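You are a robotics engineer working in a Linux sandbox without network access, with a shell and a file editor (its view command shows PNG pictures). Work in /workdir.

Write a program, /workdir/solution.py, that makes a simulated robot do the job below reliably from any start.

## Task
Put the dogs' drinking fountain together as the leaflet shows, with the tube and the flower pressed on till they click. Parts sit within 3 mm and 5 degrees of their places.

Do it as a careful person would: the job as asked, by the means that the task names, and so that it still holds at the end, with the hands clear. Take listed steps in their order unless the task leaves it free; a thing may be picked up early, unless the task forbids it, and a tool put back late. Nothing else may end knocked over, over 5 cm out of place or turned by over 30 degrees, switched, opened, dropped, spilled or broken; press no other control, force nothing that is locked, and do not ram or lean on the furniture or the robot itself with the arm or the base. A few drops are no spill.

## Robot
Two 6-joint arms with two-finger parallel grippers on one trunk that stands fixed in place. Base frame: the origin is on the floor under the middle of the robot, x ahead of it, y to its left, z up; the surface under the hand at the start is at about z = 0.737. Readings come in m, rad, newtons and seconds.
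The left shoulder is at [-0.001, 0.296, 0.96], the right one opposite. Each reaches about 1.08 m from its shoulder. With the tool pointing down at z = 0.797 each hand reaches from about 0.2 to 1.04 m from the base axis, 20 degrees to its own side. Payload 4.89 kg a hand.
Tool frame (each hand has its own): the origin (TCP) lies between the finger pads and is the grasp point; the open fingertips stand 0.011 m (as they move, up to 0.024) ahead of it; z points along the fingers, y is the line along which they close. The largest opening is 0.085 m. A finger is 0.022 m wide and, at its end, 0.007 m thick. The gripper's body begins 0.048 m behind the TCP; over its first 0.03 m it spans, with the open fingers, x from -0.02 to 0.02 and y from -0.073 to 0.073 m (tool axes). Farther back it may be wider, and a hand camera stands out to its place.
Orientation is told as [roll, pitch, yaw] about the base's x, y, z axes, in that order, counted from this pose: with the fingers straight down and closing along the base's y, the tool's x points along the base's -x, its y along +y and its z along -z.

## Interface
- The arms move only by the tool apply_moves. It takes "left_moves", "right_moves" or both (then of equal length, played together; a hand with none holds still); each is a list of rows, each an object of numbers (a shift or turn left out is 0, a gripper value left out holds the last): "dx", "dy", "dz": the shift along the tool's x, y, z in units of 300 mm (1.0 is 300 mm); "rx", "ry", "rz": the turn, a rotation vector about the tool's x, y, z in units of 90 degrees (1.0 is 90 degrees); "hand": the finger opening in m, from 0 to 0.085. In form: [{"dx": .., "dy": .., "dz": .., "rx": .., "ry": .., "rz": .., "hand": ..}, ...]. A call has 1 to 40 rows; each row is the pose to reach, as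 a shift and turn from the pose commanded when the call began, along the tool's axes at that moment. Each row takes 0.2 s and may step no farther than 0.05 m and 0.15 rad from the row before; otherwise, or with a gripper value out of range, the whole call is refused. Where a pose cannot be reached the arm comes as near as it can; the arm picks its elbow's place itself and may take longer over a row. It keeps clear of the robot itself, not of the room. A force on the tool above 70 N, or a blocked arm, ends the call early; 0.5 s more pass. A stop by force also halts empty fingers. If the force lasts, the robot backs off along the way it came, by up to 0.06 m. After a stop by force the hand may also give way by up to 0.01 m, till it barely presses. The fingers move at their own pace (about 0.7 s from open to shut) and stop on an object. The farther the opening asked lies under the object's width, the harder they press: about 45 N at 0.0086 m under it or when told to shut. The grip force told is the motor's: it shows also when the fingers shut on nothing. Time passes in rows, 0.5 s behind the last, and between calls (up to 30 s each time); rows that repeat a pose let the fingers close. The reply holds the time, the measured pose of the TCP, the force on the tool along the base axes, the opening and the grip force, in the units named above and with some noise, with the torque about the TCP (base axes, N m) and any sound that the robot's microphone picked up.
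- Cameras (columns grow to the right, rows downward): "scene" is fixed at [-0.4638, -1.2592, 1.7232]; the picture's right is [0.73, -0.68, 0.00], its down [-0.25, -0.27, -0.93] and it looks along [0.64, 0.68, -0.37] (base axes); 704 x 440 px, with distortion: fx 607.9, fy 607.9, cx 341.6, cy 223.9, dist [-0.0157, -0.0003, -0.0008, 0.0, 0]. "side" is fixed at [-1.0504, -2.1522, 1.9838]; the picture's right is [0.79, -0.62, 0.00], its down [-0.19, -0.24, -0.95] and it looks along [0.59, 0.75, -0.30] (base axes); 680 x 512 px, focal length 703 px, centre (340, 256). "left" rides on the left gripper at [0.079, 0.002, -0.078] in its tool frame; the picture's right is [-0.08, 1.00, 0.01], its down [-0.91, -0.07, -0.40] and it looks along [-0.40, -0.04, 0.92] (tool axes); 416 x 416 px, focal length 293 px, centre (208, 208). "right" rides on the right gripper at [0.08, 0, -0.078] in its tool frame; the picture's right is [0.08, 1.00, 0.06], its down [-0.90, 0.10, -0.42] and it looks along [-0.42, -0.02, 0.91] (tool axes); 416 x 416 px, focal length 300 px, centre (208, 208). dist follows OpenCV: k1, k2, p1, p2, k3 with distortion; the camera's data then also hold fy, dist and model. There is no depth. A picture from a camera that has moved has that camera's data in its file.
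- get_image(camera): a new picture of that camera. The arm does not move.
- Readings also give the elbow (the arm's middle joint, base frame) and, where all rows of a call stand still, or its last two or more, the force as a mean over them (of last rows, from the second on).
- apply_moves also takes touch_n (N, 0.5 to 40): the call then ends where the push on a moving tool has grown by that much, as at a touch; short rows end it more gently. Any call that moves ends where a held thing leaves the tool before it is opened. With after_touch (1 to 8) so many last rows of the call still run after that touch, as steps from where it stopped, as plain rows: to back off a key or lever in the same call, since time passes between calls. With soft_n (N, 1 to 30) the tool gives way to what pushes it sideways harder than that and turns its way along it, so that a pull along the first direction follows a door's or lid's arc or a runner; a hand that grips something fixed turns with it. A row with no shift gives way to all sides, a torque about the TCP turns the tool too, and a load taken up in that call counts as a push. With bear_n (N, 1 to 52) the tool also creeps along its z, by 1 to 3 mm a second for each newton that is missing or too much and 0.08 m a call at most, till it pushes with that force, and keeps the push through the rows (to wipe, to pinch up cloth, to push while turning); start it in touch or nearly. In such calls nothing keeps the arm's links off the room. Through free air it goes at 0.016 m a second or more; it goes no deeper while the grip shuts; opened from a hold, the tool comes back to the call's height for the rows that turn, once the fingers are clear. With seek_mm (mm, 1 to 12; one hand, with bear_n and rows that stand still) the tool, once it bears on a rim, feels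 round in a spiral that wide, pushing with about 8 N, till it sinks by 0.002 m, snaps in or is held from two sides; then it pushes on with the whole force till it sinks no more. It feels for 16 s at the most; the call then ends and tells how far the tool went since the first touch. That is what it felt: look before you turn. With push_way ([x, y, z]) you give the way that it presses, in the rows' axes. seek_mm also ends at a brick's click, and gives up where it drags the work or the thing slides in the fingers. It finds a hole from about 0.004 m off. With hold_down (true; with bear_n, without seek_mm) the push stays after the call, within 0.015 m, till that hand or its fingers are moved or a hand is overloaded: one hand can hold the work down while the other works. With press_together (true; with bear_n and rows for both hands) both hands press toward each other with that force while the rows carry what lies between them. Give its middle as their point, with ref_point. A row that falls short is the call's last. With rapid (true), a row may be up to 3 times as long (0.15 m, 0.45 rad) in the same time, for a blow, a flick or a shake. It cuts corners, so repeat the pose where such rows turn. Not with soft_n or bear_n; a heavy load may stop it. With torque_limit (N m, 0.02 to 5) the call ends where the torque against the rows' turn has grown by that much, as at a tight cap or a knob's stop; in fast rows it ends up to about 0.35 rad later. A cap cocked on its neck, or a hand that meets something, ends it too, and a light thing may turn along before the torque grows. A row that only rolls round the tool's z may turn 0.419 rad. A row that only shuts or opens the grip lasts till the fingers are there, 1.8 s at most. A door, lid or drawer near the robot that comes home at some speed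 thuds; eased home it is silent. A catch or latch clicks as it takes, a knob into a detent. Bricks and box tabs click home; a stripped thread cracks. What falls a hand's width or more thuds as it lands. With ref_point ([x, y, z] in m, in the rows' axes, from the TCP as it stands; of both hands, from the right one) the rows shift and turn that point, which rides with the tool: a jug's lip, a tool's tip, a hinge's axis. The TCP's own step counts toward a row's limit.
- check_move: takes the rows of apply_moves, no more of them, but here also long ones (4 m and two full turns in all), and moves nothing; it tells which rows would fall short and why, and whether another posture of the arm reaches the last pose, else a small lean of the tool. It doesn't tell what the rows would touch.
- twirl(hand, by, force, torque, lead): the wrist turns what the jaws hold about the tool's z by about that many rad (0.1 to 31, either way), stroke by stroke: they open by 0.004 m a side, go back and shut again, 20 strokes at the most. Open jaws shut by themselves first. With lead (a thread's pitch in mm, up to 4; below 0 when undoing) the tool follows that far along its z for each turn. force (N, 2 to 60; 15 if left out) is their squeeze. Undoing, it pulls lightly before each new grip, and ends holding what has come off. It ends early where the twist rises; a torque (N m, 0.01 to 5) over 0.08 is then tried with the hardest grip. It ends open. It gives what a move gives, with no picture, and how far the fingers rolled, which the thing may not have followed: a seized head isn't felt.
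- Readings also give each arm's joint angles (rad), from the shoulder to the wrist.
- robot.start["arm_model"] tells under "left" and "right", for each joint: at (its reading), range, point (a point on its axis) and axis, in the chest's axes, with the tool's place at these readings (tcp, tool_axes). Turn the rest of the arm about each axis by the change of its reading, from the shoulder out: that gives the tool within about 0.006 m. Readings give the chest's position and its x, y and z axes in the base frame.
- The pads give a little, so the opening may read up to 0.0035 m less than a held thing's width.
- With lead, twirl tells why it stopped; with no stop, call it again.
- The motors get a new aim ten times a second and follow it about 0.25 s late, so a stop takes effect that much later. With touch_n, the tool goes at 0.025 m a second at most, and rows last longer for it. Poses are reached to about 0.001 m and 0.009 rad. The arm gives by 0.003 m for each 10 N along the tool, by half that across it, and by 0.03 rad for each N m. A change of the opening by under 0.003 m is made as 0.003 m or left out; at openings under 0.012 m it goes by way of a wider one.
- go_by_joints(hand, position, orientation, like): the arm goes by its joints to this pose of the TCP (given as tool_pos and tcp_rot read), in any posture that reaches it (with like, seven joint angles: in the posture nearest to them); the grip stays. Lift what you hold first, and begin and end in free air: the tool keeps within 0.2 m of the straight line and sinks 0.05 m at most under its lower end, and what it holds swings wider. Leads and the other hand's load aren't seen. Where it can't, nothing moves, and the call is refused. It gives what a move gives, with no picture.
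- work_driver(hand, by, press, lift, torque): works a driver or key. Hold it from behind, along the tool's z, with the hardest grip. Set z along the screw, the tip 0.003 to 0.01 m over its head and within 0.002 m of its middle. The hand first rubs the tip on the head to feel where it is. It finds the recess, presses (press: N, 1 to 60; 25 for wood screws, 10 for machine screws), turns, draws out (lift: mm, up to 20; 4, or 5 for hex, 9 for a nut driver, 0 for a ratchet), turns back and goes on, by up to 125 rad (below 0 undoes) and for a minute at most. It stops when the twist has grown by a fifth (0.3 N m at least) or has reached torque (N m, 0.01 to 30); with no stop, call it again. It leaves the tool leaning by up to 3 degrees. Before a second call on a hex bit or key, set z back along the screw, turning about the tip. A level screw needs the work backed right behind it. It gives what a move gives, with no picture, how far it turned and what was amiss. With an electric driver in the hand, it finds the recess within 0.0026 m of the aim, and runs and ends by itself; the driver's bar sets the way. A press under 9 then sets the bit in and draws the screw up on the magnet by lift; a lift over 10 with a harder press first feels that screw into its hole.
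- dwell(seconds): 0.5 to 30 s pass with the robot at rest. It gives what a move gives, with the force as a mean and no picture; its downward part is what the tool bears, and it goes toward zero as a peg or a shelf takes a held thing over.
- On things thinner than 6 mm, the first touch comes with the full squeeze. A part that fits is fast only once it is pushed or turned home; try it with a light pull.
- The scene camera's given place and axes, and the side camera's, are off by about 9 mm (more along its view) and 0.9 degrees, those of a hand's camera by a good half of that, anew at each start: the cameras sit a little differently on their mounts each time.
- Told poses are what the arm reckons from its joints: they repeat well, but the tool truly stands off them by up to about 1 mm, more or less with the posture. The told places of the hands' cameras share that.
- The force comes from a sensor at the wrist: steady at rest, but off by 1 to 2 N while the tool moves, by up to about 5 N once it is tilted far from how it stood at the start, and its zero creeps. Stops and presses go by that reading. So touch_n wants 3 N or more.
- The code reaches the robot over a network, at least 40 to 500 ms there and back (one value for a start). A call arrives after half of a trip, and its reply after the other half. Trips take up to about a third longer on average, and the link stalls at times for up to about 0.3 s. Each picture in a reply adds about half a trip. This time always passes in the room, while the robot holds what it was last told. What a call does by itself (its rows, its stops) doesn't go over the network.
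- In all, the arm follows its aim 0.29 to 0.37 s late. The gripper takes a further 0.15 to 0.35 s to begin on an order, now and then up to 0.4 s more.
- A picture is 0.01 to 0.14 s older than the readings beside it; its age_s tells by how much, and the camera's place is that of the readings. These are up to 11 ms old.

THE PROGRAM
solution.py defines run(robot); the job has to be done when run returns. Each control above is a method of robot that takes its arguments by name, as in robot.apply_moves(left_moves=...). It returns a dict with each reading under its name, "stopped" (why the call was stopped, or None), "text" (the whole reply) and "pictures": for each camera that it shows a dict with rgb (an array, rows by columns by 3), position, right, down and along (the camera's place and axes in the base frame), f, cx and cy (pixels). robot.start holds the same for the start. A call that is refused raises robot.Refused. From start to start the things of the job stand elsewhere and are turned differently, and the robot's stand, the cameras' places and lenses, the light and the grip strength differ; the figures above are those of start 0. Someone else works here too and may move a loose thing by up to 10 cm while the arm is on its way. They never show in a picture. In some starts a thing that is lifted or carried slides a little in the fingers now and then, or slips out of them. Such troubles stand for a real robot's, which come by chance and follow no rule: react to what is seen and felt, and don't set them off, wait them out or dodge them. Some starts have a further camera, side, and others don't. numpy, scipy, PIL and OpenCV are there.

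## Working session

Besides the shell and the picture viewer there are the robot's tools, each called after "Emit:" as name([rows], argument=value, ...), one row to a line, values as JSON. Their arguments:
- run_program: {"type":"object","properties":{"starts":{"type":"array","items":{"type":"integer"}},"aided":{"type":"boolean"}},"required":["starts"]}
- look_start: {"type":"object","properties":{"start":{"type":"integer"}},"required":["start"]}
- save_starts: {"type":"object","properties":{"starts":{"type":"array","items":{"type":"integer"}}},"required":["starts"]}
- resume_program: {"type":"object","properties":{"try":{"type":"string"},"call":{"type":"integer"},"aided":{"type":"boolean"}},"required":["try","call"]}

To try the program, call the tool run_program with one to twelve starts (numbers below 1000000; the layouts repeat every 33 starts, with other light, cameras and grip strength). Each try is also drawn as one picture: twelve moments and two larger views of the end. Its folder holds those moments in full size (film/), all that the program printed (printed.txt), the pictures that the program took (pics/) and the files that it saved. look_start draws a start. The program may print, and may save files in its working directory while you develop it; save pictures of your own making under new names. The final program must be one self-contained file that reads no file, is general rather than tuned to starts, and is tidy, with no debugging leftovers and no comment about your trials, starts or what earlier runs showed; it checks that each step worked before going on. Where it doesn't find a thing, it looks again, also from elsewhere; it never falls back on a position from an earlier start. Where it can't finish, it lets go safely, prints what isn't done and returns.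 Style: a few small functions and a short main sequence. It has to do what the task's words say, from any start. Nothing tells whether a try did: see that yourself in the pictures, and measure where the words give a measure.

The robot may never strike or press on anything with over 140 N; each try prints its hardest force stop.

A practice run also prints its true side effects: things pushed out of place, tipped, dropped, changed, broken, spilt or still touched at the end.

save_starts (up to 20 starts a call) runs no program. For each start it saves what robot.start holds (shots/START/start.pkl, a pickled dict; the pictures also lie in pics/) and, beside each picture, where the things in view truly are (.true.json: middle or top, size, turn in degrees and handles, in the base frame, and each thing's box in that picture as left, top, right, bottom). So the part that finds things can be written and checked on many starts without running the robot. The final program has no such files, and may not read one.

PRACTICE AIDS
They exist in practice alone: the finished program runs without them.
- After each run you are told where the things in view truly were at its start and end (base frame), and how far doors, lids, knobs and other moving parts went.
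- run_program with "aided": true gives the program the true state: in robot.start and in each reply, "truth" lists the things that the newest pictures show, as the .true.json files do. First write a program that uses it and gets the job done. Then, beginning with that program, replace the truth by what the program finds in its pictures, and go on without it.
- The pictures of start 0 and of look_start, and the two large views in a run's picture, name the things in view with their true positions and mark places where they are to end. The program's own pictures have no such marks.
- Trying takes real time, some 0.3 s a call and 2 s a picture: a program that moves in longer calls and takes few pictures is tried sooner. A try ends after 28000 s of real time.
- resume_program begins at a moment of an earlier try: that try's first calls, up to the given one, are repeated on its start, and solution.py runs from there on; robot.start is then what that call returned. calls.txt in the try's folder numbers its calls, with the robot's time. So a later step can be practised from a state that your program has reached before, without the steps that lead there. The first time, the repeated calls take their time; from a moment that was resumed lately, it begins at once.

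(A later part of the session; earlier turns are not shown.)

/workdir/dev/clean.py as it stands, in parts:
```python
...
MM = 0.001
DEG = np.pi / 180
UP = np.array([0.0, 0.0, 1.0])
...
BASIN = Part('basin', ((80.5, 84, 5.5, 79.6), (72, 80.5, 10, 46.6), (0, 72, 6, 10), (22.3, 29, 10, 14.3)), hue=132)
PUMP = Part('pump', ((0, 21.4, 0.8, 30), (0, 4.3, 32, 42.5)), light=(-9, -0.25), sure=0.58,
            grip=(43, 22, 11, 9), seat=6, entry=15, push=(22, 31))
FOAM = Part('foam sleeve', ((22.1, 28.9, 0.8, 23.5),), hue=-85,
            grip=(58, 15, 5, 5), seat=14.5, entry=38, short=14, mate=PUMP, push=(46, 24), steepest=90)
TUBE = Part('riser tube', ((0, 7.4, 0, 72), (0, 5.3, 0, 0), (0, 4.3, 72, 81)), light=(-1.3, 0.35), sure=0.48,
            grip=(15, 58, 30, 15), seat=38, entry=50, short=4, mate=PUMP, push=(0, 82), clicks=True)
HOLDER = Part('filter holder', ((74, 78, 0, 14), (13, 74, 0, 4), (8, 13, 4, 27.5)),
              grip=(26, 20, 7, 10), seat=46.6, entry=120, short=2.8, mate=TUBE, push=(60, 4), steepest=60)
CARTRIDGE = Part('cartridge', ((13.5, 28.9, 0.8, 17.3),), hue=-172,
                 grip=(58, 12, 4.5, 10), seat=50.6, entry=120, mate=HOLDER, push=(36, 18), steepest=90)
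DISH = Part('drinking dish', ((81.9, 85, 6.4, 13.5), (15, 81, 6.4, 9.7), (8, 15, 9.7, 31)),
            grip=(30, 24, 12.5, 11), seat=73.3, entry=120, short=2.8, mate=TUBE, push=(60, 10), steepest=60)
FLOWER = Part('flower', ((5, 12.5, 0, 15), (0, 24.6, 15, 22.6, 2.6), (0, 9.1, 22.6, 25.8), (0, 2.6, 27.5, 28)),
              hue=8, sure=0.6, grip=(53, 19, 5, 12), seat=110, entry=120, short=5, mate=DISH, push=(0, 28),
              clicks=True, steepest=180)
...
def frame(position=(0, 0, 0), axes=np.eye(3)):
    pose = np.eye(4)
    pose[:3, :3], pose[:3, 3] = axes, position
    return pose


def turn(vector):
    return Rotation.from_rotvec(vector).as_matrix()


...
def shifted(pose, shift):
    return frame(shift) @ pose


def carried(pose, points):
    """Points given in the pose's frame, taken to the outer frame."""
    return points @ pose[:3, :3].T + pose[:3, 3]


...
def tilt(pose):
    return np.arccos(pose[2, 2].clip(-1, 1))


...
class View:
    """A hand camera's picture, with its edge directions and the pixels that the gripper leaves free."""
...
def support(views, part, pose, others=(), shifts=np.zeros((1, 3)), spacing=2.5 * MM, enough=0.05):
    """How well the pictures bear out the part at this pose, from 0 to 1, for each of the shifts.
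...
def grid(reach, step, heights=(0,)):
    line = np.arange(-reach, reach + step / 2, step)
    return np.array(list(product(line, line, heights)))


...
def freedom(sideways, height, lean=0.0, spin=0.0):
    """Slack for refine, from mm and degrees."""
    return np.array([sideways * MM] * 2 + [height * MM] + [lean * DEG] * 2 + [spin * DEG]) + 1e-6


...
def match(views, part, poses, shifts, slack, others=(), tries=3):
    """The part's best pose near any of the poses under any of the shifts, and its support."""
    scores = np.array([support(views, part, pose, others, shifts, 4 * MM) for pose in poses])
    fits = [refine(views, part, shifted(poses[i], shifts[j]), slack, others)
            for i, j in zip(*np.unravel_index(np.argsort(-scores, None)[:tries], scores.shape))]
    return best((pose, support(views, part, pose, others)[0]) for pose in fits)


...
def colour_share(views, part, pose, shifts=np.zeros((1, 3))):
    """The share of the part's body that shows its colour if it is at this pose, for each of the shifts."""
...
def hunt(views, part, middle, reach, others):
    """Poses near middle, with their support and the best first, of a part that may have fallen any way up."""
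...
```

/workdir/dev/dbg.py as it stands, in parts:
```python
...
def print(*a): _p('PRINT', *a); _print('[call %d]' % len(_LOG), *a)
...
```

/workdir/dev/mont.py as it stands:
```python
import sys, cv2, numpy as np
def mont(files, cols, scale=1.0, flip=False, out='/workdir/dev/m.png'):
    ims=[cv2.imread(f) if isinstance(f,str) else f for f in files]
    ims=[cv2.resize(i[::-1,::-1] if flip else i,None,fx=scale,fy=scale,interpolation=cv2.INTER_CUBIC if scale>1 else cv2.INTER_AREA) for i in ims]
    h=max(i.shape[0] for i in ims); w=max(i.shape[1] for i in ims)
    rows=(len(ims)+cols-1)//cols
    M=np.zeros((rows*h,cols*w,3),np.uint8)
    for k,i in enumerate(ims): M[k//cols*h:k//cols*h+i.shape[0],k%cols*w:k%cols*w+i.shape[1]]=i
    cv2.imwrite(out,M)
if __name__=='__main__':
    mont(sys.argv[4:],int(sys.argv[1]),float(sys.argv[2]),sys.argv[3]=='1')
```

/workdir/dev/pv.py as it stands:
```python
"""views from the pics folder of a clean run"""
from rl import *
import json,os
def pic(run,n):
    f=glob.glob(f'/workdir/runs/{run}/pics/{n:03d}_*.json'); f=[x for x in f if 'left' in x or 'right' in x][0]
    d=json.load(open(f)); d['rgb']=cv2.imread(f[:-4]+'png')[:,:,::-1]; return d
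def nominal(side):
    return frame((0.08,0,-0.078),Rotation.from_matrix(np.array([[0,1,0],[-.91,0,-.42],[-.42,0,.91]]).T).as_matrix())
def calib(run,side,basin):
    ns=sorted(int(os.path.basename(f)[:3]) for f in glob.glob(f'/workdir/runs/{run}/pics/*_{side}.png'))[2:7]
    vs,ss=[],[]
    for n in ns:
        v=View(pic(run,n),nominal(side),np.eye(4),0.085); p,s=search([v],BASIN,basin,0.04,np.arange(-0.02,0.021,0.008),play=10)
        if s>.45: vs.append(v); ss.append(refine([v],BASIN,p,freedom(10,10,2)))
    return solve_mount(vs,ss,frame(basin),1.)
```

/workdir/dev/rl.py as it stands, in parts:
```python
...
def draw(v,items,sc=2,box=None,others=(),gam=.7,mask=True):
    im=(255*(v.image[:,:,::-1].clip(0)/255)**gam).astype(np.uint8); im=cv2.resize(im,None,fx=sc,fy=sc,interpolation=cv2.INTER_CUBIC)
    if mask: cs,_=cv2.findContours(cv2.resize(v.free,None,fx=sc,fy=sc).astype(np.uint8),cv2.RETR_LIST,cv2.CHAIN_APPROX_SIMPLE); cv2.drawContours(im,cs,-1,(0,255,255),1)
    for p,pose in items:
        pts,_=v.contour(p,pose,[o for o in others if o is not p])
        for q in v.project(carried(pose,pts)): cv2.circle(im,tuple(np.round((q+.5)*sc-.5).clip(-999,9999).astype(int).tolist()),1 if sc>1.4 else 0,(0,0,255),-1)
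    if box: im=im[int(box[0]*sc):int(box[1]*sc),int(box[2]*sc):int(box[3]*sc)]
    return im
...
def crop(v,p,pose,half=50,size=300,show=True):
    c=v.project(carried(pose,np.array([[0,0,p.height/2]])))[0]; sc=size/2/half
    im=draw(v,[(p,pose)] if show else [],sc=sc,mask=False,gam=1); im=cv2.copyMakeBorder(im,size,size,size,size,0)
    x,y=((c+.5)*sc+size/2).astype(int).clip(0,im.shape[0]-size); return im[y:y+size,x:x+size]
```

Emit:
run_program(starts=[179,180,181,182,183,184,185,186,187,188,189,190], aided=false)

```text
start 179: the program ran to its end; ended at 392 s after 192 calls; force stops 0; side effects: none; picture: runs/038_start179/film.png
truly, at the start (base frame, m): fountain basin middle [0.762, -0.154, 0.785], turned -90.0 degrees; fountain pump middle [0.767, 0.063, 0.775], turned -180.0 degrees; foam sleeve middle [0.786, 0.211, 0.765], turned 16.0 degrees; filter holder middle [0.832, -0.396, 0.767], turned -102.0 degrees; carbon cartridge middle [0.757, -0.489, 0.762], turned 112.0 degrees; drinking dish middle [0.881, 0.105, 0.769], turned -140.0 degrees; riser tube middle [0.907, -0.492, 0.794], turned -103.0 degrees; flower spout middle [0.621, -0.412, 0.759], turned -77.0 degrees; pump parts board middle [0.846, 0.111, 0.751], turned -99.0 degrees; spout parts board middle [0.81, -0.41, 0.754], turned -79.0 degrees
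truly, at the end (base frame, m): fountain basin middle [0.762, -0.154, 0.785], turned -90.0 degrees; fountain pump middle [0.762, -0.154, 0.773], turned 162.0 degrees; foam sleeve middle [0.762, -0.155, 0.772], turned -28.0 degrees; filter holder middle [0.762, -0.154, 0.806], turned -72.0 degrees; carbon cartridge middle [0.761, -0.154, 0.805], turned 143.0 degrees; drinking dish middle [0.762, -0.154, 0.834], turned -154.0 degrees; riser tube middle [0.762, -0.154, 0.824], turned -59.0 degrees; flower spout middle [0.762, -0.154, 0.869], turned -90.0 degrees
truly, parts that move: pink gift box left front ear turns from 90 (shut) to 0 (open) degrees: -0 at the start, -0 to -0 on the way, -0 at the end; pink gift box left inner wall turns from 90 (shut) to 0 (open) degrees: 0 at the start, 0 to 0 on the way, 0 at the end
The fountain is complete.

start 180: the program ran to its end; ended at 558 s after 256 calls; force stops 0; side effects: none; picture: runs/038_start180/film.png
truly, at the start (base frame, m): fountain basin middle [0.725, -0.055, 0.789], turned 84.0 degrees; fountain pump middle [0.689, 0.188, 0.779], turned 47.0 degrees; foam sleeve middle [0.721, 0.306, 0.769], turned -5.0 degrees; filter holder middle [0.853, -0.236, 0.771], turned 50.0 degrees; carbon cartridge middle [0.673, -0.391, 0.758], turned -111.0 degrees; drinking dish middle [0.818, 0.175, 0.773], turned -144.0 degrees; riser tube middle [0.941, -0.338, 0.798], turned 62.0 degrees; flower spout middle [0.527, -0.256, 0.763], turned -70.0 degrees; pump parts board middle [0.781, 0.197, 0.755], turned -106.0 degrees; spout parts board middle [0.84, -0.266, 0.758], turned -68.0 degrees
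truly, at the end (base frame, m): fountain basin middle [0.725, -0.055, 0.789], turned 84.0 degrees; fountain pump middle [0.725, -0.056, 0.777], turned -18.0 degrees; foam sleeve middle [0.725, -0.056, 0.776], turned -39.0 degrees; filter holder middle [0.726, -0.056, 0.81], turned 70.0 degrees; carbon cartridge middle [0.726, -0.056, 0.809], turned -80.0 degrees; drinking dish middle [0.725, -0.056, 0.838], turned -172.0 degrees; riser tube middle [0.725, -0.056, 0.828], turned 77.0 degrees; flower spout middle [0.725, -0.056, 0.873], turned -90.0 degrees
Trouble: stopped in row 6 (left hand): the held thing left the tool; the commanded pose is now the measured one
Trouble: stopped in row 6 (right hand): the held thing left the tool; the commanded pose is now the measured one
The fountain is complete.

start 181: the program ran to its end; ended at 544 s after 258 calls; force stops 0; side effects: none; picture: runs/038_start181/film.png
truly, at the start (base frame, m): fountain basin middle [0.899, -0.165, 0.774], turned -112.0 degrees; fountain pump middle [0.803, 0.085, 0.764], turned -46.0 degrees; foam sleeve middle [0.82, 0.198, 0.754], turned -35.0 degrees; filter holder middle [0.816, -0.394, 0.756], turned 81.0 degrees; carbon cartridge middle [0.536, -0.356, 0.744], turned 50.0 degrees; drinking dish middle [0.934, 0.11, 0.758], turned -41.0 degrees; riser tube middle [0.86, -0.515, 0.783], turned -7.0 degrees; flower spout middle [0.635, -0.387, 0.748], turned 6.0 degrees; spout parts board middle [0.808, -0.417, 0.743], turned -94.0 degrees
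truly, at the end (base frame, m): fountain basin middle [0.899, -0.165, 0.774], turned -112.0 degrees; fountain pump middle [0.9, -0.165, 0.762], turned -62.0 degrees; foam sleeve middle [0.9, -0.165, 0.761], turned -63.0 degrees; filter holder middle [0.9, -0.165, 0.795], turned 102.0 degrees; carbon cartridge middle [0.9, -0.165, 0.794], turned 81.0 degrees; drinking dish middle [0.9, -0.165, 0.823], turned -8.0 degrees; riser tube middle [0.9, -0.165, 0.814], turned 24.0 degrees; flower spout middle [0.9, -0.165, 0.859], turned 31.0 degrees
Trouble: stopped in row 7 (right hand): the held thing left the tool; the commanded pose is now the measured one
The fountain is complete.

start 182: the program ran to its end; ended at 418 s after 221 calls; force stops 0; side effects: none; picture: runs/038_start182/film.png
truly, at the start (base frame, m): fountain basin middle [0.823, 0.041, 0.783], turned -147.0 degrees; fountain pump middle [0.767, 0.202, 0.773], turned 173.0 degrees; foam sleeve middle [0.697, 0.334, 0.763], turned -20.0 degrees; filter holder middle [0.825, 0.341, 0.765], turned 7.0 degrees; carbon cartridge middle [0.659, -0.277, 0.752], turned 5.0 degrees; drinking dish middle [0.875, -0.171, 0.767], turned -126.0 degrees; riser tube middle [0.946, -0.284, 0.792], turned -81.0 degrees; flower spout middle [0.609, -0.155, 0.757], turned 86.0 degrees; pump parts board middle [0.789, 0.336, 0.749], turned -55.0 degrees; spout parts board middle [0.859, -0.189, 0.752], turned -83.0 degrees
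truly, at the end (base frame, m): fountain basin middle [0.824, 0.041, 0.783], turned -147.0 degrees; fountain pump middle [0.823, 0.042, 0.771], turned 143.0 degrees; foam sleeve middle [0.824, 0.041, 0.77], turned -32.0 degrees; filter holder middle [0.823, 0.042, 0.804], turned -7.0 degrees; carbon cartridge middle [0.822, 0.043, 0.803], turned 27.0 degrees; drinking dish middle [0.824, 0.041, 0.832], turned -96.0 degrees; riser tube middle [0.823, 0.042, 0.822], turned -50.0 degrees; flower spout middle [0.823, 0.042, 0.867], turned 90.0 degrees
Trouble: the pump is not where it was
The fountain is complete.

start 183: the program ran to its end; ended at 5571 s after 1721 calls; force stops 0; side effects: none; picture: runs/038_start183/film.png
truly, at the start (base frame, m): fountain basin middle [0.762, -0.07, 0.787], turned -77.0 degrees; fountain pump middle [0.731, 0.193, 0.777], turned 80.0 degrees; foam sleeve middle [0.792, 0.271, 0.767], turned -33.0 degrees; filter holder middle [0.805, -0.287, 0.769], turned 8.0 degrees; carbon cartridge middle [0.693, -0.38, 0.764], turned -169.0 degrees; drinking dish middle [0.869, 0.171, 0.771], turned 54.0 degrees; riser tube middle [0.818, -0.435, 0.796], turned -17.0 degrees; flower spout middle [0.56, -0.29, 0.761], turned 175.0 degrees; spout parts board middle [0.763, -0.326, 0.756], turned -93.0 degrees
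truly, at the end (base frame, m): fountain basin middle [0.762, -0.07, 0.787], turned -77.0 degrees; fountain pump middle [0.761, -0.07, 0.775], turned 50.0 degrees; foam sleeve middle [0.761, -0.07, 0.774], turned -45.0 degrees; filter holder middle [0.805, -0.287, 0.769], turned 8.0 degrees; carbon cartridge middle [0.693, -0.38, 0.764], turned -169.0 degrees; drinking dish middle [0.869, 0.171, 0.771], turned 54.0 degrees; riser tube middle [0.751, -0.279, 0.773], turned -94.0 degrees; flower spout middle [0.56, -0.29, 0.761], turned 175.0 degrees; spout parts board middle [0.763, -0.326, 0.756], turned -93.0 degrees; fountain leaflet middle [1.093, -0.225, 0.88], turned -90.0 degrees
Trouble: stopped in row 8 (right hand): the held thing left the tool; the commanded pose is now the measured one
Trouble: the riser tube is not where it was
Trouble: the riser tube is not where it was
Trouble: the riser tube is not where it was
Trouble: the riser tube is not where it was
Trouble: the riser tube is not where it was
Trouble: the riser tube is not where it was
Trouble: the riser tube is not where it was
Trouble: the riser tube is not where it was
Trouble: the riser tube is not where it was
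Stopped: a step failed again and again
Not fitted: riser tube, filter holder, cartridge, drinking dish, flower

start 184: the program ran to its end; ended at 435 s after 205 calls; force stops 0; side effects: none; picture: runs/038_start184/film.png
truly, at the start (base frame, m): fountain basin middle [0.843, 0.217, 0.77], turned -100.0 degrees; fountain pump middle [0.678, 0.414, 0.76], turned 103.0 degrees; foam sleeve middle [0.692, 0.541, 0.75], turned -32.0 degrees; filter holder middle [0.792, 0.46, 0.752], turned -10.0 degrees; carbon cartridge middle [0.595, -0.062, 0.739], turned -169.0 degrees; drinking dish middle [0.855, -0.048, 0.754], turned 155.0 degrees; riser tube middle [0.952, -0.127, 0.779], turned -142.0 degrees; flower spout middle [0.728, -0.046, 0.752], turned -87.0 degrees; pump parts board middle [0.765, 0.467, 0.736], turned -87.0 degrees; spout parts board middle [0.833, -0.075, 0.739], turned -63.0 degrees
truly, at the end (base frame, m): fountain basin middle [0.843, 0.217, 0.77], turned -100.0 degrees; fountain pump middle [0.844, 0.217, 0.758], turned 88.0 degrees; foam sleeve middle [0.843, 0.217, 0.757], turned -45.0 degrees; filter holder middle [0.844, 0.216, 0.791], turned -27.0 degrees; carbon cartridge middle [0.844, 0.216, 0.79], turned -137.0 degrees; drinking dish middle [0.844, 0.217, 0.819], turned 171.0 degrees; riser tube middle [0.844, 0.217, 0.809], turned -111.0 degrees; flower spout middle [0.844, 0.217, 0.854], turned -91.0 degrees
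The fountain is complete.

start 185: the program ran to its end; ended at 670 s after 294 calls; force stops 0; side effects: none; picture: runs/038_start185/film.png
truly, at the start (base frame, m): fountain basin middle [0.805, 0.055, 0.784], turned -87.0 degrees; fountain pump middle [0.699, 0.215, 0.774], turned 59.0 degrees; foam sleeve middle [0.691, 0.319, 0.764], turned -134.0 degrees; filter holder middle [0.819, 0.313, 0.766], turned 106.0 degrees; carbon cartridge middle [0.639, -0.229, 0.753], turned 34.0 degrees; drinking dish middle [0.845, -0.17, 0.768], turned 89.0 degrees; riser tube middle [0.911, -0.273, 0.793], turned -88.0 degrees; flower spout middle [0.659, -0.326, 0.758], turned 67.0 degrees; pump parts board middle [0.779, 0.303, 0.75], turned -85.0 degrees; spout parts board middle [0.834, -0.194, 0.753], turned -75.0 degrees
truly, at the end (base frame, m): fountain basin middle [0.805, 0.055, 0.784], turned -87.0 degrees; fountain pump middle [0.806, 0.055, 0.772], turned 43.0 degrees; filter holder middle [0.805, 0.055, 0.805], turned 92.0 degrees; carbon cartridge middle [0.805, 0.055, 0.804], turned 52.0 degrees; drinking dish middle [0.805, 0.055, 0.833], turned 97.0 degrees; riser tube middle [0.806, 0.055, 0.823], turned -53.0 degrees; flower spout middle [0.806, 0.055, 0.869], turned -150.0 degrees
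truly, parts that move: pink gift box front wall turns from 90 (shut) to 0 (open) degrees: 0 at the start, 0 to 0 on the way, 0 at the end
Trouble: the flower is not where it was
Trouble: stopped in row 7 (right hand): the held thing left the tool; the commanded pose is now the measured one
The fountain is complete.

start 186: the program ran to its end; ended at 353 s after 183 calls; force stops 0; side effects: none; picture: runs/038_start186/film.png
truly, at the start (base frame, m): fountain basin middle [0.72, -0.209, 0.782], turned -91.0 degrees; fountain pump middle [0.763, 0.003, 0.772], turned 169.0 degrees; foam sleeve middle [0.814, 0.107, 0.762], turned -12.0 degrees; filter holder middle [0.909, 0.018, 0.764], turned 80.0 degrees; carbon cartridge middle [0.67, -0.54, 0.759], turned 47.0 degrees; drinking dish middle [0.773, -0.429, 0.766], turned -7.0 degrees; riser tube middle [0.847, -0.55, 0.791], turned -61.0 degrees; flower spout middle [0.486, -0.452, 0.756], turned -177.0 degrees; spout parts board middle [0.751, -0.468, 0.751], turned -88.0 degrees; pump parts board middle [0.869, 0.023, 0.748], turned -111.0 degrees
truly, at the end (base frame, m): fountain basin middle [0.72, -0.209, 0.782], turned -91.0 degrees; fountain pump middle [0.721, -0.209, 0.77], turned 154.0 degrees; foam sleeve middle [0.72, -0.209, 0.769], turned -27.0 degrees; filter holder middle [0.721, -0.209, 0.803], turned 64.0 degrees; carbon cartridge middle [0.72, -0.209, 0.802], turned 74.0 degrees; drinking dish middle [0.721, -0.209, 0.831], turned 23.0 degrees; riser tube middle [0.721, -0.209, 0.821], turned -45.0 degrees; flower spout middle [0.721, -0.209, 0.867], turned -150.0 degrees
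truly, parts that move: pink gift box left front ear turns from 90 (shut) to 0 (open) degrees: -0 at the start, -0 to -0 on the way, -0 at the end; pink gift box front wall turns from 90 (shut) to 0 (open) degrees: 0 at the start, 0 to 0 on the way, 0 at the end; pink gift box left outer wall turns from 90 (shut) to 0 (open) degrees: -0 at the start, -0 to -0 on the way, -0 at the end; pink gift box left inner wall turns from 90 (shut) to 0 (open) degrees: 0 at the start, 0 to 0 on the way, 0 at the end
The fountain is complete.

start 187: the program ran to its end; ended at 468 s after 227 calls; force stops 0; side effects: none; picture: runs/038_start187/film.png
truly, at the start (base frame, m): fountain basin middle [0.856, -0.049, 0.787], turned 15.0 degrees; fountain pump middle [0.727, 0.202, 0.777], turned -70.0 degrees; foam sleeve middle [0.742, 0.283, 0.767], turned -111.0 degrees; filter holder middle [0.846, 0.202, 0.769], turned -100.0 degrees; carbon cartridge middle [0.638, -0.377, 0.756], turned -25.0 degrees; drinking dish middle [0.85, -0.286, 0.771], turned -162.0 degrees; riser tube middle [0.934, -0.375, 0.796], turned 143.0 degrees; flower spout middle [0.645, -0.237, 0.761], turned -16.0 degrees; spout parts board middle [0.84, -0.298, 0.756], turned -86.0 degrees; pump parts board middle [0.82, 0.218, 0.753], turned -87.0 degrees
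truly, at the end (base frame, m): fountain basin middle [0.857, -0.049, 0.787], turned 15.0 degrees; fountain pump middle [0.857, -0.049, 0.775], turned -88.0 degrees; foam sleeve middle [0.857, -0.049, 0.774], turned -123.0 degrees; filter holder middle [0.857, -0.049, 0.808], turned -113.0 degrees; carbon cartridge middle [0.857, -0.049, 0.807], turned 6.0 degrees; drinking dish middle [0.857, -0.049, 0.836], turned -142.0 degrees; riser tube middle [0.857, -0.049, 0.826], turned 158.0 degrees; flower spout middle [0.857, -0.049, 0.871], turned -31.0 degrees
truly, parts that move: pink gift box right inner wall turns from 90 (shut) to 0 (open) degrees: 0 at the start, 0 to 0 on the way, 0 at the end; pink gift box right front ear turns from 90 (shut) to 0 (open) degrees: -0 at the start, -0 to -0 on the way, -0 at the end
Trouble: the pump is not where it was
The fountain is complete.

start 188: the program ran to its end; ended at 417 s after 214 calls; force stops 0; side effects: none; picture: runs/038_start188/film.png
truly, at the start (base frame, m): fountain basin middle [0.836, -0.206, 0.776], turned -99.0 degrees; fountain pump middle [0.772, -0.001, 0.766], turned 23.0 degrees; foam sleeve middle [0.828, 0.134, 0.756], turned -73.0 degrees; filter holder middle [0.839, -0.399, 0.758], turned -132.0 degrees; carbon cartridge middle [0.744, -0.546, 0.753], turned 129.0 degrees; drinking dish middle [0.929, 0.03, 0.76], turned 42.0 degrees; riser tube middle [0.865, -0.519, 0.785], turned 106.0 degrees; flower spout middle [0.574, -0.421, 0.75], turned 133.0 degrees; spout parts board middle [0.804, -0.447, 0.745], turned -81.0 degrees; pump parts board middle [0.882, 0.022, 0.742], turned -111.0 degrees
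truly, at the end (base frame, m): fountain basin middle [0.836, -0.206, 0.776], turned -99.0 degrees; fountain pump middle [0.837, -0.206, 0.764], turned 9.0 degrees; foam sleeve middle [0.836, -0.206, 0.763], turned -103.0 degrees; filter holder middle [0.836, -0.207, 0.797], turned -118.0 degrees; carbon cartridge middle [0.837, -0.206, 0.796], turned 151.0 degrees; drinking dish middle [0.836, -0.206, 0.825], turned 22.0 degrees; riser tube middle [0.837, -0.206, 0.815], turned 121.0 degrees; flower spout middle [0.837, -0.206, 0.861], turned 149.0 degrees
Trouble: the cartridge is not where it was
The fountain is complete.

start 189: the program ran to its end; ended at 410 s after 185 calls; force stops 0; side effects: none; picture: runs/038_start189/film.png
truly, at the start (base frame, m): fountain basin middle [0.758, -0.158, 0.772], turned 165.0 degrees; fountain pump middle [0.833, 0.035, 0.762], turned -112.0 degrees; foam sleeve middle [0.82, 0.168, 0.752], turned 0.0 degrees; filter holder middle [0.946, 0.106, 0.754], turned 58.0 degrees; carbon cartridge middle [0.551, -0.38, 0.741], turned -10.0 degrees; drinking dish middle [0.839, -0.371, 0.756], turned 19.0 degrees; riser tube middle [0.889, -0.518, 0.781], turned 58.0 degrees; flower spout middle [0.72, -0.408, 0.754], turned 27.0 degrees; spout parts board middle [0.809, -0.418, 0.741], turned -81.0 degrees
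truly, at the end (base frame, m): fountain basin middle [0.758, -0.158, 0.772], turned 165.0 degrees; fountain pump middle [0.759, -0.158, 0.76], turned -127.0 degrees; foam sleeve middle [0.759, -0.158, 0.759], turned -15.0 degrees; filter holder middle [0.759, -0.158, 0.793], turned 39.0 degrees; carbon cartridge middle [0.759, -0.158, 0.792], turned 21.0 degrees; drinking dish middle [0.759, -0.158, 0.821], turned 36.0 degrees; riser tube middle [0.759, -0.158, 0.811], turned 88.0 degrees; flower spout middle [0.759, -0.158, 0.856], turned 29.0 degrees
The fountain is complete.

start 190: the program ran to its end; ended at 418 s after 226 calls; force stops 0; side effects: none; picture: runs/038_start190/film.png
truly, at the start (base frame, m): fountain basin middle [0.777, -0.026, 0.785], turned -63.0 degrees; fountain pump middle [0.728, 0.181, 0.775], turned -46.0 degrees; foam sleeve middle [0.733, 0.284, 0.765], turned -20.0 degrees; filter holder middle [0.856, 0.27, 0.767], turned -30.0 degrees; carbon cartridge middle [0.585, -0.294, 0.755], turned 48.0 degrees; drinking dish middle [0.863, -0.256, 0.769], turned 68.0 degrees; riser tube middle [0.949, -0.357, 0.794], turned 5.0 degrees; flower spout middle [0.675, -0.303, 0.759], turned -109.0 degrees; spout parts board middle [0.845, -0.281, 0.754], turned -77.0 degrees; pump parts board middle [0.823, 0.251, 0.751], turned -88.0 degrees
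truly, at the end (base frame, m): fountain basin middle [0.778, -0.026, 0.785], turned -63.0 degrees; fountain pump middle [0.778, -0.026, 0.773], turned -153.0 degrees; foam sleeve middle [0.779, -0.026, 0.772], turned -46.0 degrees; filter holder middle [0.778, -0.026, 0.806], turned -60.0 degrees; carbon cartridge middle [0.778, -0.025, 0.805], turned 65.0 degrees; drinking dish middle [0.778, -0.026, 0.834], turned 83.0 degrees; riser tube middle [0.778, -0.026, 0.825], turned 22.0 degrees; flower spout middle [0.778, -0.026, 0.87], turned -90.0 degrees
Trouble: the pump is not where it was
The fountain is complete.
```

```bash
cd /workdir; cat dev/rl.py; ls runs/038_start183/pics | grep png | sed -n '30,110p' | tr '\n' ' '; sed -n '76,150p' runs/038_start183/calls.txt | awk '{printf "%s:%s%s ", $1,$2,substr($4,1,1)}'; cat runs/038_start183/pics/050_*.json
```

```text
"""load a run's log: views by call number"""
import pickle,re,sys,glob
from clean import *
from mont import mont
np.set_printoptions(precision=2,suppress=True,linewidth=170)
PARTS={'fountain basin':BASIN,'fountain pump':PUMP,'foam sleeve':FOAM,'riser tube':TUBE,'filter holder':HOLDER,'carbon cartridge':CARTRIDGE,'drinking dish':DISH,'flower spout':FLOWER}
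BYNAME={p.name:p for p in PARTS.values()}; TN={p:n for n,p in PARTS.items()}
H={BASIN:80,PUMP:44,FOAM:24,TUBE:82,HOLDER:28,CARTRIDGE:18,DISH:32,FLOWER:28}
def vec(s): return np.array([float(x) for x in s.split()])
class Run:
    def __init__(s,name):
        s.dir='/workdir/runs/'+name; s.start,s.log=pickle.load(open(s.dir+'/log.pkl','rb')); s.txt=open(s.dir+'/log.txt').read().split('\n')
        s.corr={}
        for l in s.txt:
            m=re.match(r'\s+@(\d+) solve_mount \w+ \[(.*?)\] \[(.*?)\]',l)
            if m: s.corr[s.log[int(m[1])-1][1]['camera']]=nudged(np.eye(4),np.r_[vec(m[2]),vec(m[3])]/1000)
    def view(s,n):
        name,k,r=s.log[n-1]; h=k['camera']; last=next((x[2] for x in s.log[:n][::-1] if h+'_tool_pos' in x[2]),s.start)
        tool=frame(s.start[h+'_tool_pos'],Rotation.from_euler('xyz',s.start[h+'_tcp_rot']).as_matrix()@DOWN)
        v=View(r['pictures'][h],np.linalg.inv(tool)@camera_pose(s.start['pictures'].get(h) or s.log[h=='right'][2]['pictures'][h]),s.corr.get(h,np.eye(4)),last[h+'_finger_gap'])
        v.truth={PARTS[t['name']]:t for t in r.get('truth') or [] if t['name'] in PARTS}; v.n=n
        return v
    def last(s,n,k=3):
        return [s.view(i) for i in [i for i in range(1,n+1) if s.log[i-1][0]=='get_image'][-k:]]
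    def fits(s):
        out=[]
        for l in s.txt:
            m=re.match(r'\s+@(\d+) (match|search) (\w+) ([a-z ]+?) (\d\.\d\d) \[(.*?)\]',l)
            if m: out.append((int(m[1]),m[3],BYNAME.get(m[4],BASIN),float(m[5]),frame(vec(m[6])/1000)))
        return out
def draw(v,items,sc=2,box=None,others=(),gam=.7,mask=True):
    im=(255*(v.image[:,:,::-1].clip(0)/255)**gam).astype(np.uint8); im=cv2.resize(im,None,fx=sc,fy=sc,interpolation=cv2.INTER_CUBIC)
    if mask: cs,_=cv2.findContours(cv2.resize(v.free,None,fx=sc,fy=sc).astype(np.uint8),cv2.RETR_LIST,cv2.CHAIN_APPROX_SIMPLE); cv2.drawContours(im,cs,-1,(0,255,255),1)
    for p,pose in items:
        pts,_=v.contour(p,pose,[o for o in others if o is not p])
        for q in v.project(carried(pose,pts)): cv2.circle(im,tuple(np.round((q+.5)*sc-.5).clip(-999,9999).astype(int).tolist()),1 if sc>1.4 else 0,(0,0,255),-1)
    if box: im=im[int(box[0]*sc):int(box[1]*sc),int(box[2]*sc):int(box[3]*sc)]
    return im
def tpose(t,p):
    z=np.array(t.get('up',[0,0,1.]),float); z/=np.linalg.norm(z)
    ax=Rotation.align_vectors([z],[UP])[0].as_matrix()@turn([0,0,t['yaw']*DEG])
    return frame(t['centre']-z*H[p]/2000,ax)
def crop(v,p,pose,half=50,size=300,show=True):
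    c=v.project(carried(pose,np.array([[0,0,p.height/2]])))[0]; sc=size/2/half
    im=draw(v,[(p,pose)] if show else [],sc=sc,mask=False,gam=1); im=cv2.copyMakeBorder(im,size,size,size,size,0)
    x,y=((c+.5)*sc+size/2).astype(int).clip(0,im.shape[0]-size); return im[y:y+size,x:x+size]
081_left.png 084_left.png 087_left.png 091_left.png 094_left.png 1000_left.png 1003_left.png 1006_left.png 1010_right.png 1012_right.png 1016_right.png 1018_right.png 101_left.png 1020_right.png 1022_right.png 1024_right.png 1027_right.png 1030_right.png 1034_right.png 1037_right.png 1040_right.png 1043_right.png 1046_right.png 1049_right.png 1052_right.png 1054_right.png 1056_right.png 1058_right.png 105_right.png 1061_right.png 1064_right.png 1067_right.png 1070_right.png 1073_right.png 1076_right.png 1079_right.png 107_right.png 1082_right.png 1086_left.png 1089_left.png 1091_left.png 1093_left.png 1096_left.png 1099_left.png 1102_left.png 1104_left.png 1106_left.png 1108_left.png 110_right.png 1111_left.png 1114_left.png 1117_left.png 1120_left.png 1123_left.png 1127_right.png 1129_right.png 1131_right.png 1133_right.png 1137_right.png 113_right.png 1140_right.png 1143_right.png 1146_right.png 1149_right.png 1152_right.png 1154_right.png 1156_right.png 1158_right.png 1161_right.png 1164_right.png 1167_right.png 1170_right.png 1173_right.png 1177_left.png 1179_left.png 1181_left.png 1184_right.png 1187_right.png 1189_right.png 1192_left.png 1195_left.png 76:136.1a 77:138.2a 78:139.6a 79:141.6a 80:143.3a 81:143.4g 82:148.5a 83:152.7a 84:152.8g 85:155.9a 86:156.0g 87:159.3a 88:159.4g 89:161.2a 90:162.8a 91:162.9g 92:165.0a 93:167.2a 94:168.6a 95:169.8a 96:172.7a 97:172.8g 98:176.0a 99:176.1g 100:178.9a 101:179.2g 102:181.8a 103:182.0g 104:216.6a 105:216.7g 106:218.2a 107:221.6a 108:221.7g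 109:223.1a 110:226.5a 111:226.6g 112:237.8a 113:243.0a 114:243.1g 115:244.6a 116:247.9a 117:248.0g 118:249.5a 119:252.9a 120:253.0g 121:264.0a 122:268.6a 123:268.7g 124:269.9a 125:273.1a 126:273.2g 127:274.4a 128:277.6a 129:277.7g 130:288.5a 131:293.3a 132:293.4g 133:294.9a 134:298.2a 135:298.3g 136:299.8a 137:303.2a 138:303.3g 139:314.2a 140:318.0a 141:318.1g 142:320.9a 143:321.1g 144:323.7a 145:323.8g 146:329.3a 147:329.4g 148:330.7a 149:333.9a 150:334.0g cat: 'runs/038_start183/pics/050_*.json': No such file or directory
```

```bash
cd /workdir/dev; cat mont.py; cat h2.py; cat > c183.py <<'E'
from pv import *
run='038_start183'
ns=sorted({int(os.path.basename(f).split('_')[0]) for f in glob.glob(f'/workdir/runs/{run}/pics/*.png')}-{0})
calls=[int(l.split()[0]) for l in open(f'/workdir/runs/{run}/calls.txt') if 'get_image' in l]
N=dict(zip(calls,ns))
if __name__=='__main__':
    print(len(ns),len(calls))
    mont([np.ascontiguousarray(pic(run,N[c])['rgb'][:,:,::-1]) for c in (97,99,101,103,105,108,111,114,117)],3)
E
python c183.py
```

```text
import sys, cv2, numpy as np
def mont(files, cols, scale=1.0, flip=False, out='/workdir/dev/m.png'):
    ims=[cv2.imread(f) if isinstance(f,str) else f for f in files]
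    ims=[cv2.resize(i[::-1,::-1] if flip else i,None,fx=scale,fy=scale,interpolation=cv2.INTER_CUBIC if scale>1 else cv2.INTER_AREA) for i in ims]
    h=max(i.shape[0] for i in ims); w=max(i.shape[1] for i in ims)
    rows=(len(ims)+cols-1)//cols
    M=np.zeros((rows*h,cols*w,3),np.uint8)
    for k,i in enumerate(ims): M[k//cols*h:k//cols*h+i.shape[0],k%cols*w:k%cols*w+i.shape[1]]=i
    cv2.imwrite(out,M)
if __name__=='__main__':
    mont(sys.argv[4:],int(sys.argv[1]),float(sys.argv[2]),sys.argv[3]=='1')
from pv import *
import collections
from functools import cache
def unpack(d):
    v=View.__new__(View); v.__dict__.update(d)
    for k in ('image','free','edges'): setattr(v,k,d[k].astype(np.float32))
    v.likeness=cache(v.likeness); return v
def share(vs,part,pose,r,z):
    like=seen=0
    for v in vs:
        px=v.project(carried(pose,circle(r*MM,z*MM,np.arange(20)*2.4)))[None]; f=sample(v.free,px,1)
        like+=(sample(v.likeness(part),px)*f).sum(); seen+=f.sum()
    return like/(seen+1e-9)
def cases():
    D=pickle.load(open('wide.pkl','rb'))
    R='026_start129'; c,b=calib(R,'right',np.array([.751,-.06,.734])); h=shifted(b,HOLDER.seat*UP)
    for who,ns in (('seated',(166,)),('relocate',(170,173,175)),('relocate',(178,180,182))):
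        yield R,ns[0],who,HOLDER,b,h,h,[View(pic(R,n),nominal('right'),c,.085) for n in ns]
    for name,n,who,p,b,pose,tp,vs in D: yield name,n,who,BYNAME[p],b,pose,tp,[unpack(v) for v in vs]
def stack(b,p):
    o=[BASIN]+list(LEAFLET[:LEAFLET.index(p)])
    for q in o: q.pose=shifted(b,q.seat*UP)
    return o
if __name__=='__main__':
  for name,n,who,p,b,pose,tp,vs in cases():
    if p is not HOLDER or who!='seated': continue
    o=stack(b,p); poses=[shifted(b,p.seat*UP)]
    home,score=match(vs,p,poses,grid(0.001,0.001),freedom(1,0.5,1,20),o)
    proud,rival=match(vs,p,poses,grid(0.004,0.002,np.arange(0.004,0.04,0.003)),freedom(3,3,3,20),o)
    ax,r2=match(vs,p,poses,grid(0.001,0.001,np.arange(0.004,0.04,0.003)),freedom(.3,3,3,20),o)
    if score/rival<.96: print(name,'%.2f %.2f ax %.2f %.0f'%(score,score/rival,score/r2,(ax-home)[2,3]*1000),(proud-home)[:3,3]*1000,np.array([share(vs,p,q,r,14) for q in (home,proud) for r in (74,76)]))
619 619
```

View /workdir/dev/m.png

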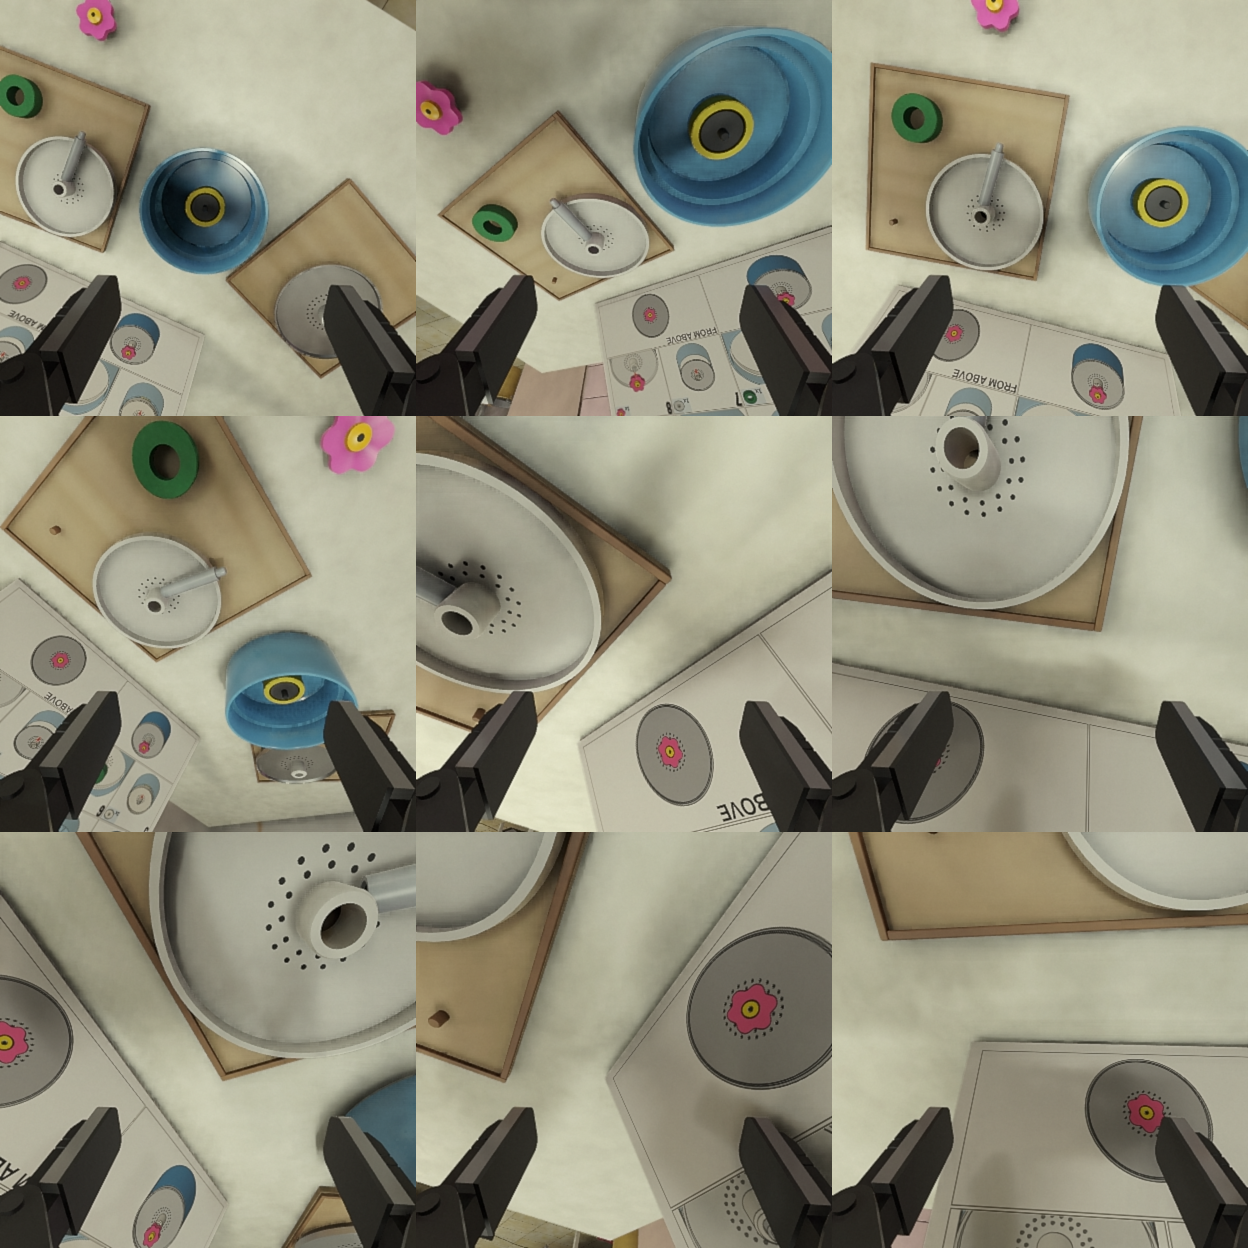

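```bash
cd /workdir/dev; cat > c183b.py <<'E'
from c183 import *
import time
c,b=calib(run,'right',np.array([.762,-.07,.747])); print(b[:3,3])
BASIN.pose=b; T0=b[2,3]; off=b[:3,3]-(.762,-.07,.747)
for p in (PUMP,FOAM): p.pose=shifted(b,p.seat*UP)
for p,xyz in ((HOLDER,(.805,-.287,.755)),(CARTRIDGE,(.693,-.38,.755)),(DISH,(.869,.171,.755)),(FLOWER,(.56,-.29,.747))): p.pose=frame(xyz+off)
others=[BASIN,PUMP,FOAM,HOLDER,CARTRIDGE,DISH,FLOWER]
def V(*cs): return [View(pic(run,N[k]),nominal('right'),c,.085) for k in cs]
vs=V(101,103,105)
mid=np.array([.751,-.279,.773])+off
cands=[]
for h in range(150,200,3):
  for s in (75,80,85,90):
    ax=turn(h*DEG*UP)@turn((0,s*DEG,0)); cands.append(frame(mid-ax[:,2]*.041,ax))
tp,sc=match(vs,TUBE,cands,grid(.002,.001),freedom(2,2,3),others)
if __name__=='__main__':
  print('true',tp[:3,3]*1000,tp[:3,2],tilt(tp)/DEG,sc,[support([v],TUBE,tp,others)[0].round(2) for v in vs],'col',[colour_share([v],TUBE,tp)[0].round(2) for v in vs])
  print('slid',support(vs,TUBE,tp,others,np.outer((-12,-6,6,12),MM*tp[:3,2])), 'coarse',support(vs,TUBE,tp,(),spacing=7*MM))
  t=time.time(); F=hunt(vs,TUBE,np.array([.815,-.40,T0]),.18,others); print(time.time()-t)
  for p,s in F: 
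    d=np.linalg.norm(carried(p,.041*UP)-mid)
    if s>.28 or d<.05: print(round(s,2),carried(p,.041*UP)*1000,round(tilt(p)/DEG),round(d*1000))
  mont([crop(v,TUBE,tp,40,300,sh) for sh in (0,1) for v in vs]+[draw(v,[(TUBE,p) for p,s in F],sc=1) for v in vs],3)
E
python c183b.py
```

```text
[ 0.76 -0.07  0.75]
true [ 793.02 -286.29  770.09] [-0.97  0.2   0.09] 84.92130210699834 0.35649881602610317 [np.float64(0.3), np.float64(0.3), np.float64(0.32)] col [np.float32(0.87), np.float32(0.87), np.float32(0.19)]
slid [0.17 0.16 0.21 0.26] coarse [0.27]
31.806732177734375
0.29 [ 957.67 -251.37  752.88] 90 210
0.29 [ 956.23 -250.86  754.69] 91 208
0.28 [ 756.45 -273.87  774.26] 108 8
0.25 [ 752.36 -286.97  779.05] 103 10
0.25 [ 755.71 -266.16  777.07] 106 14
```

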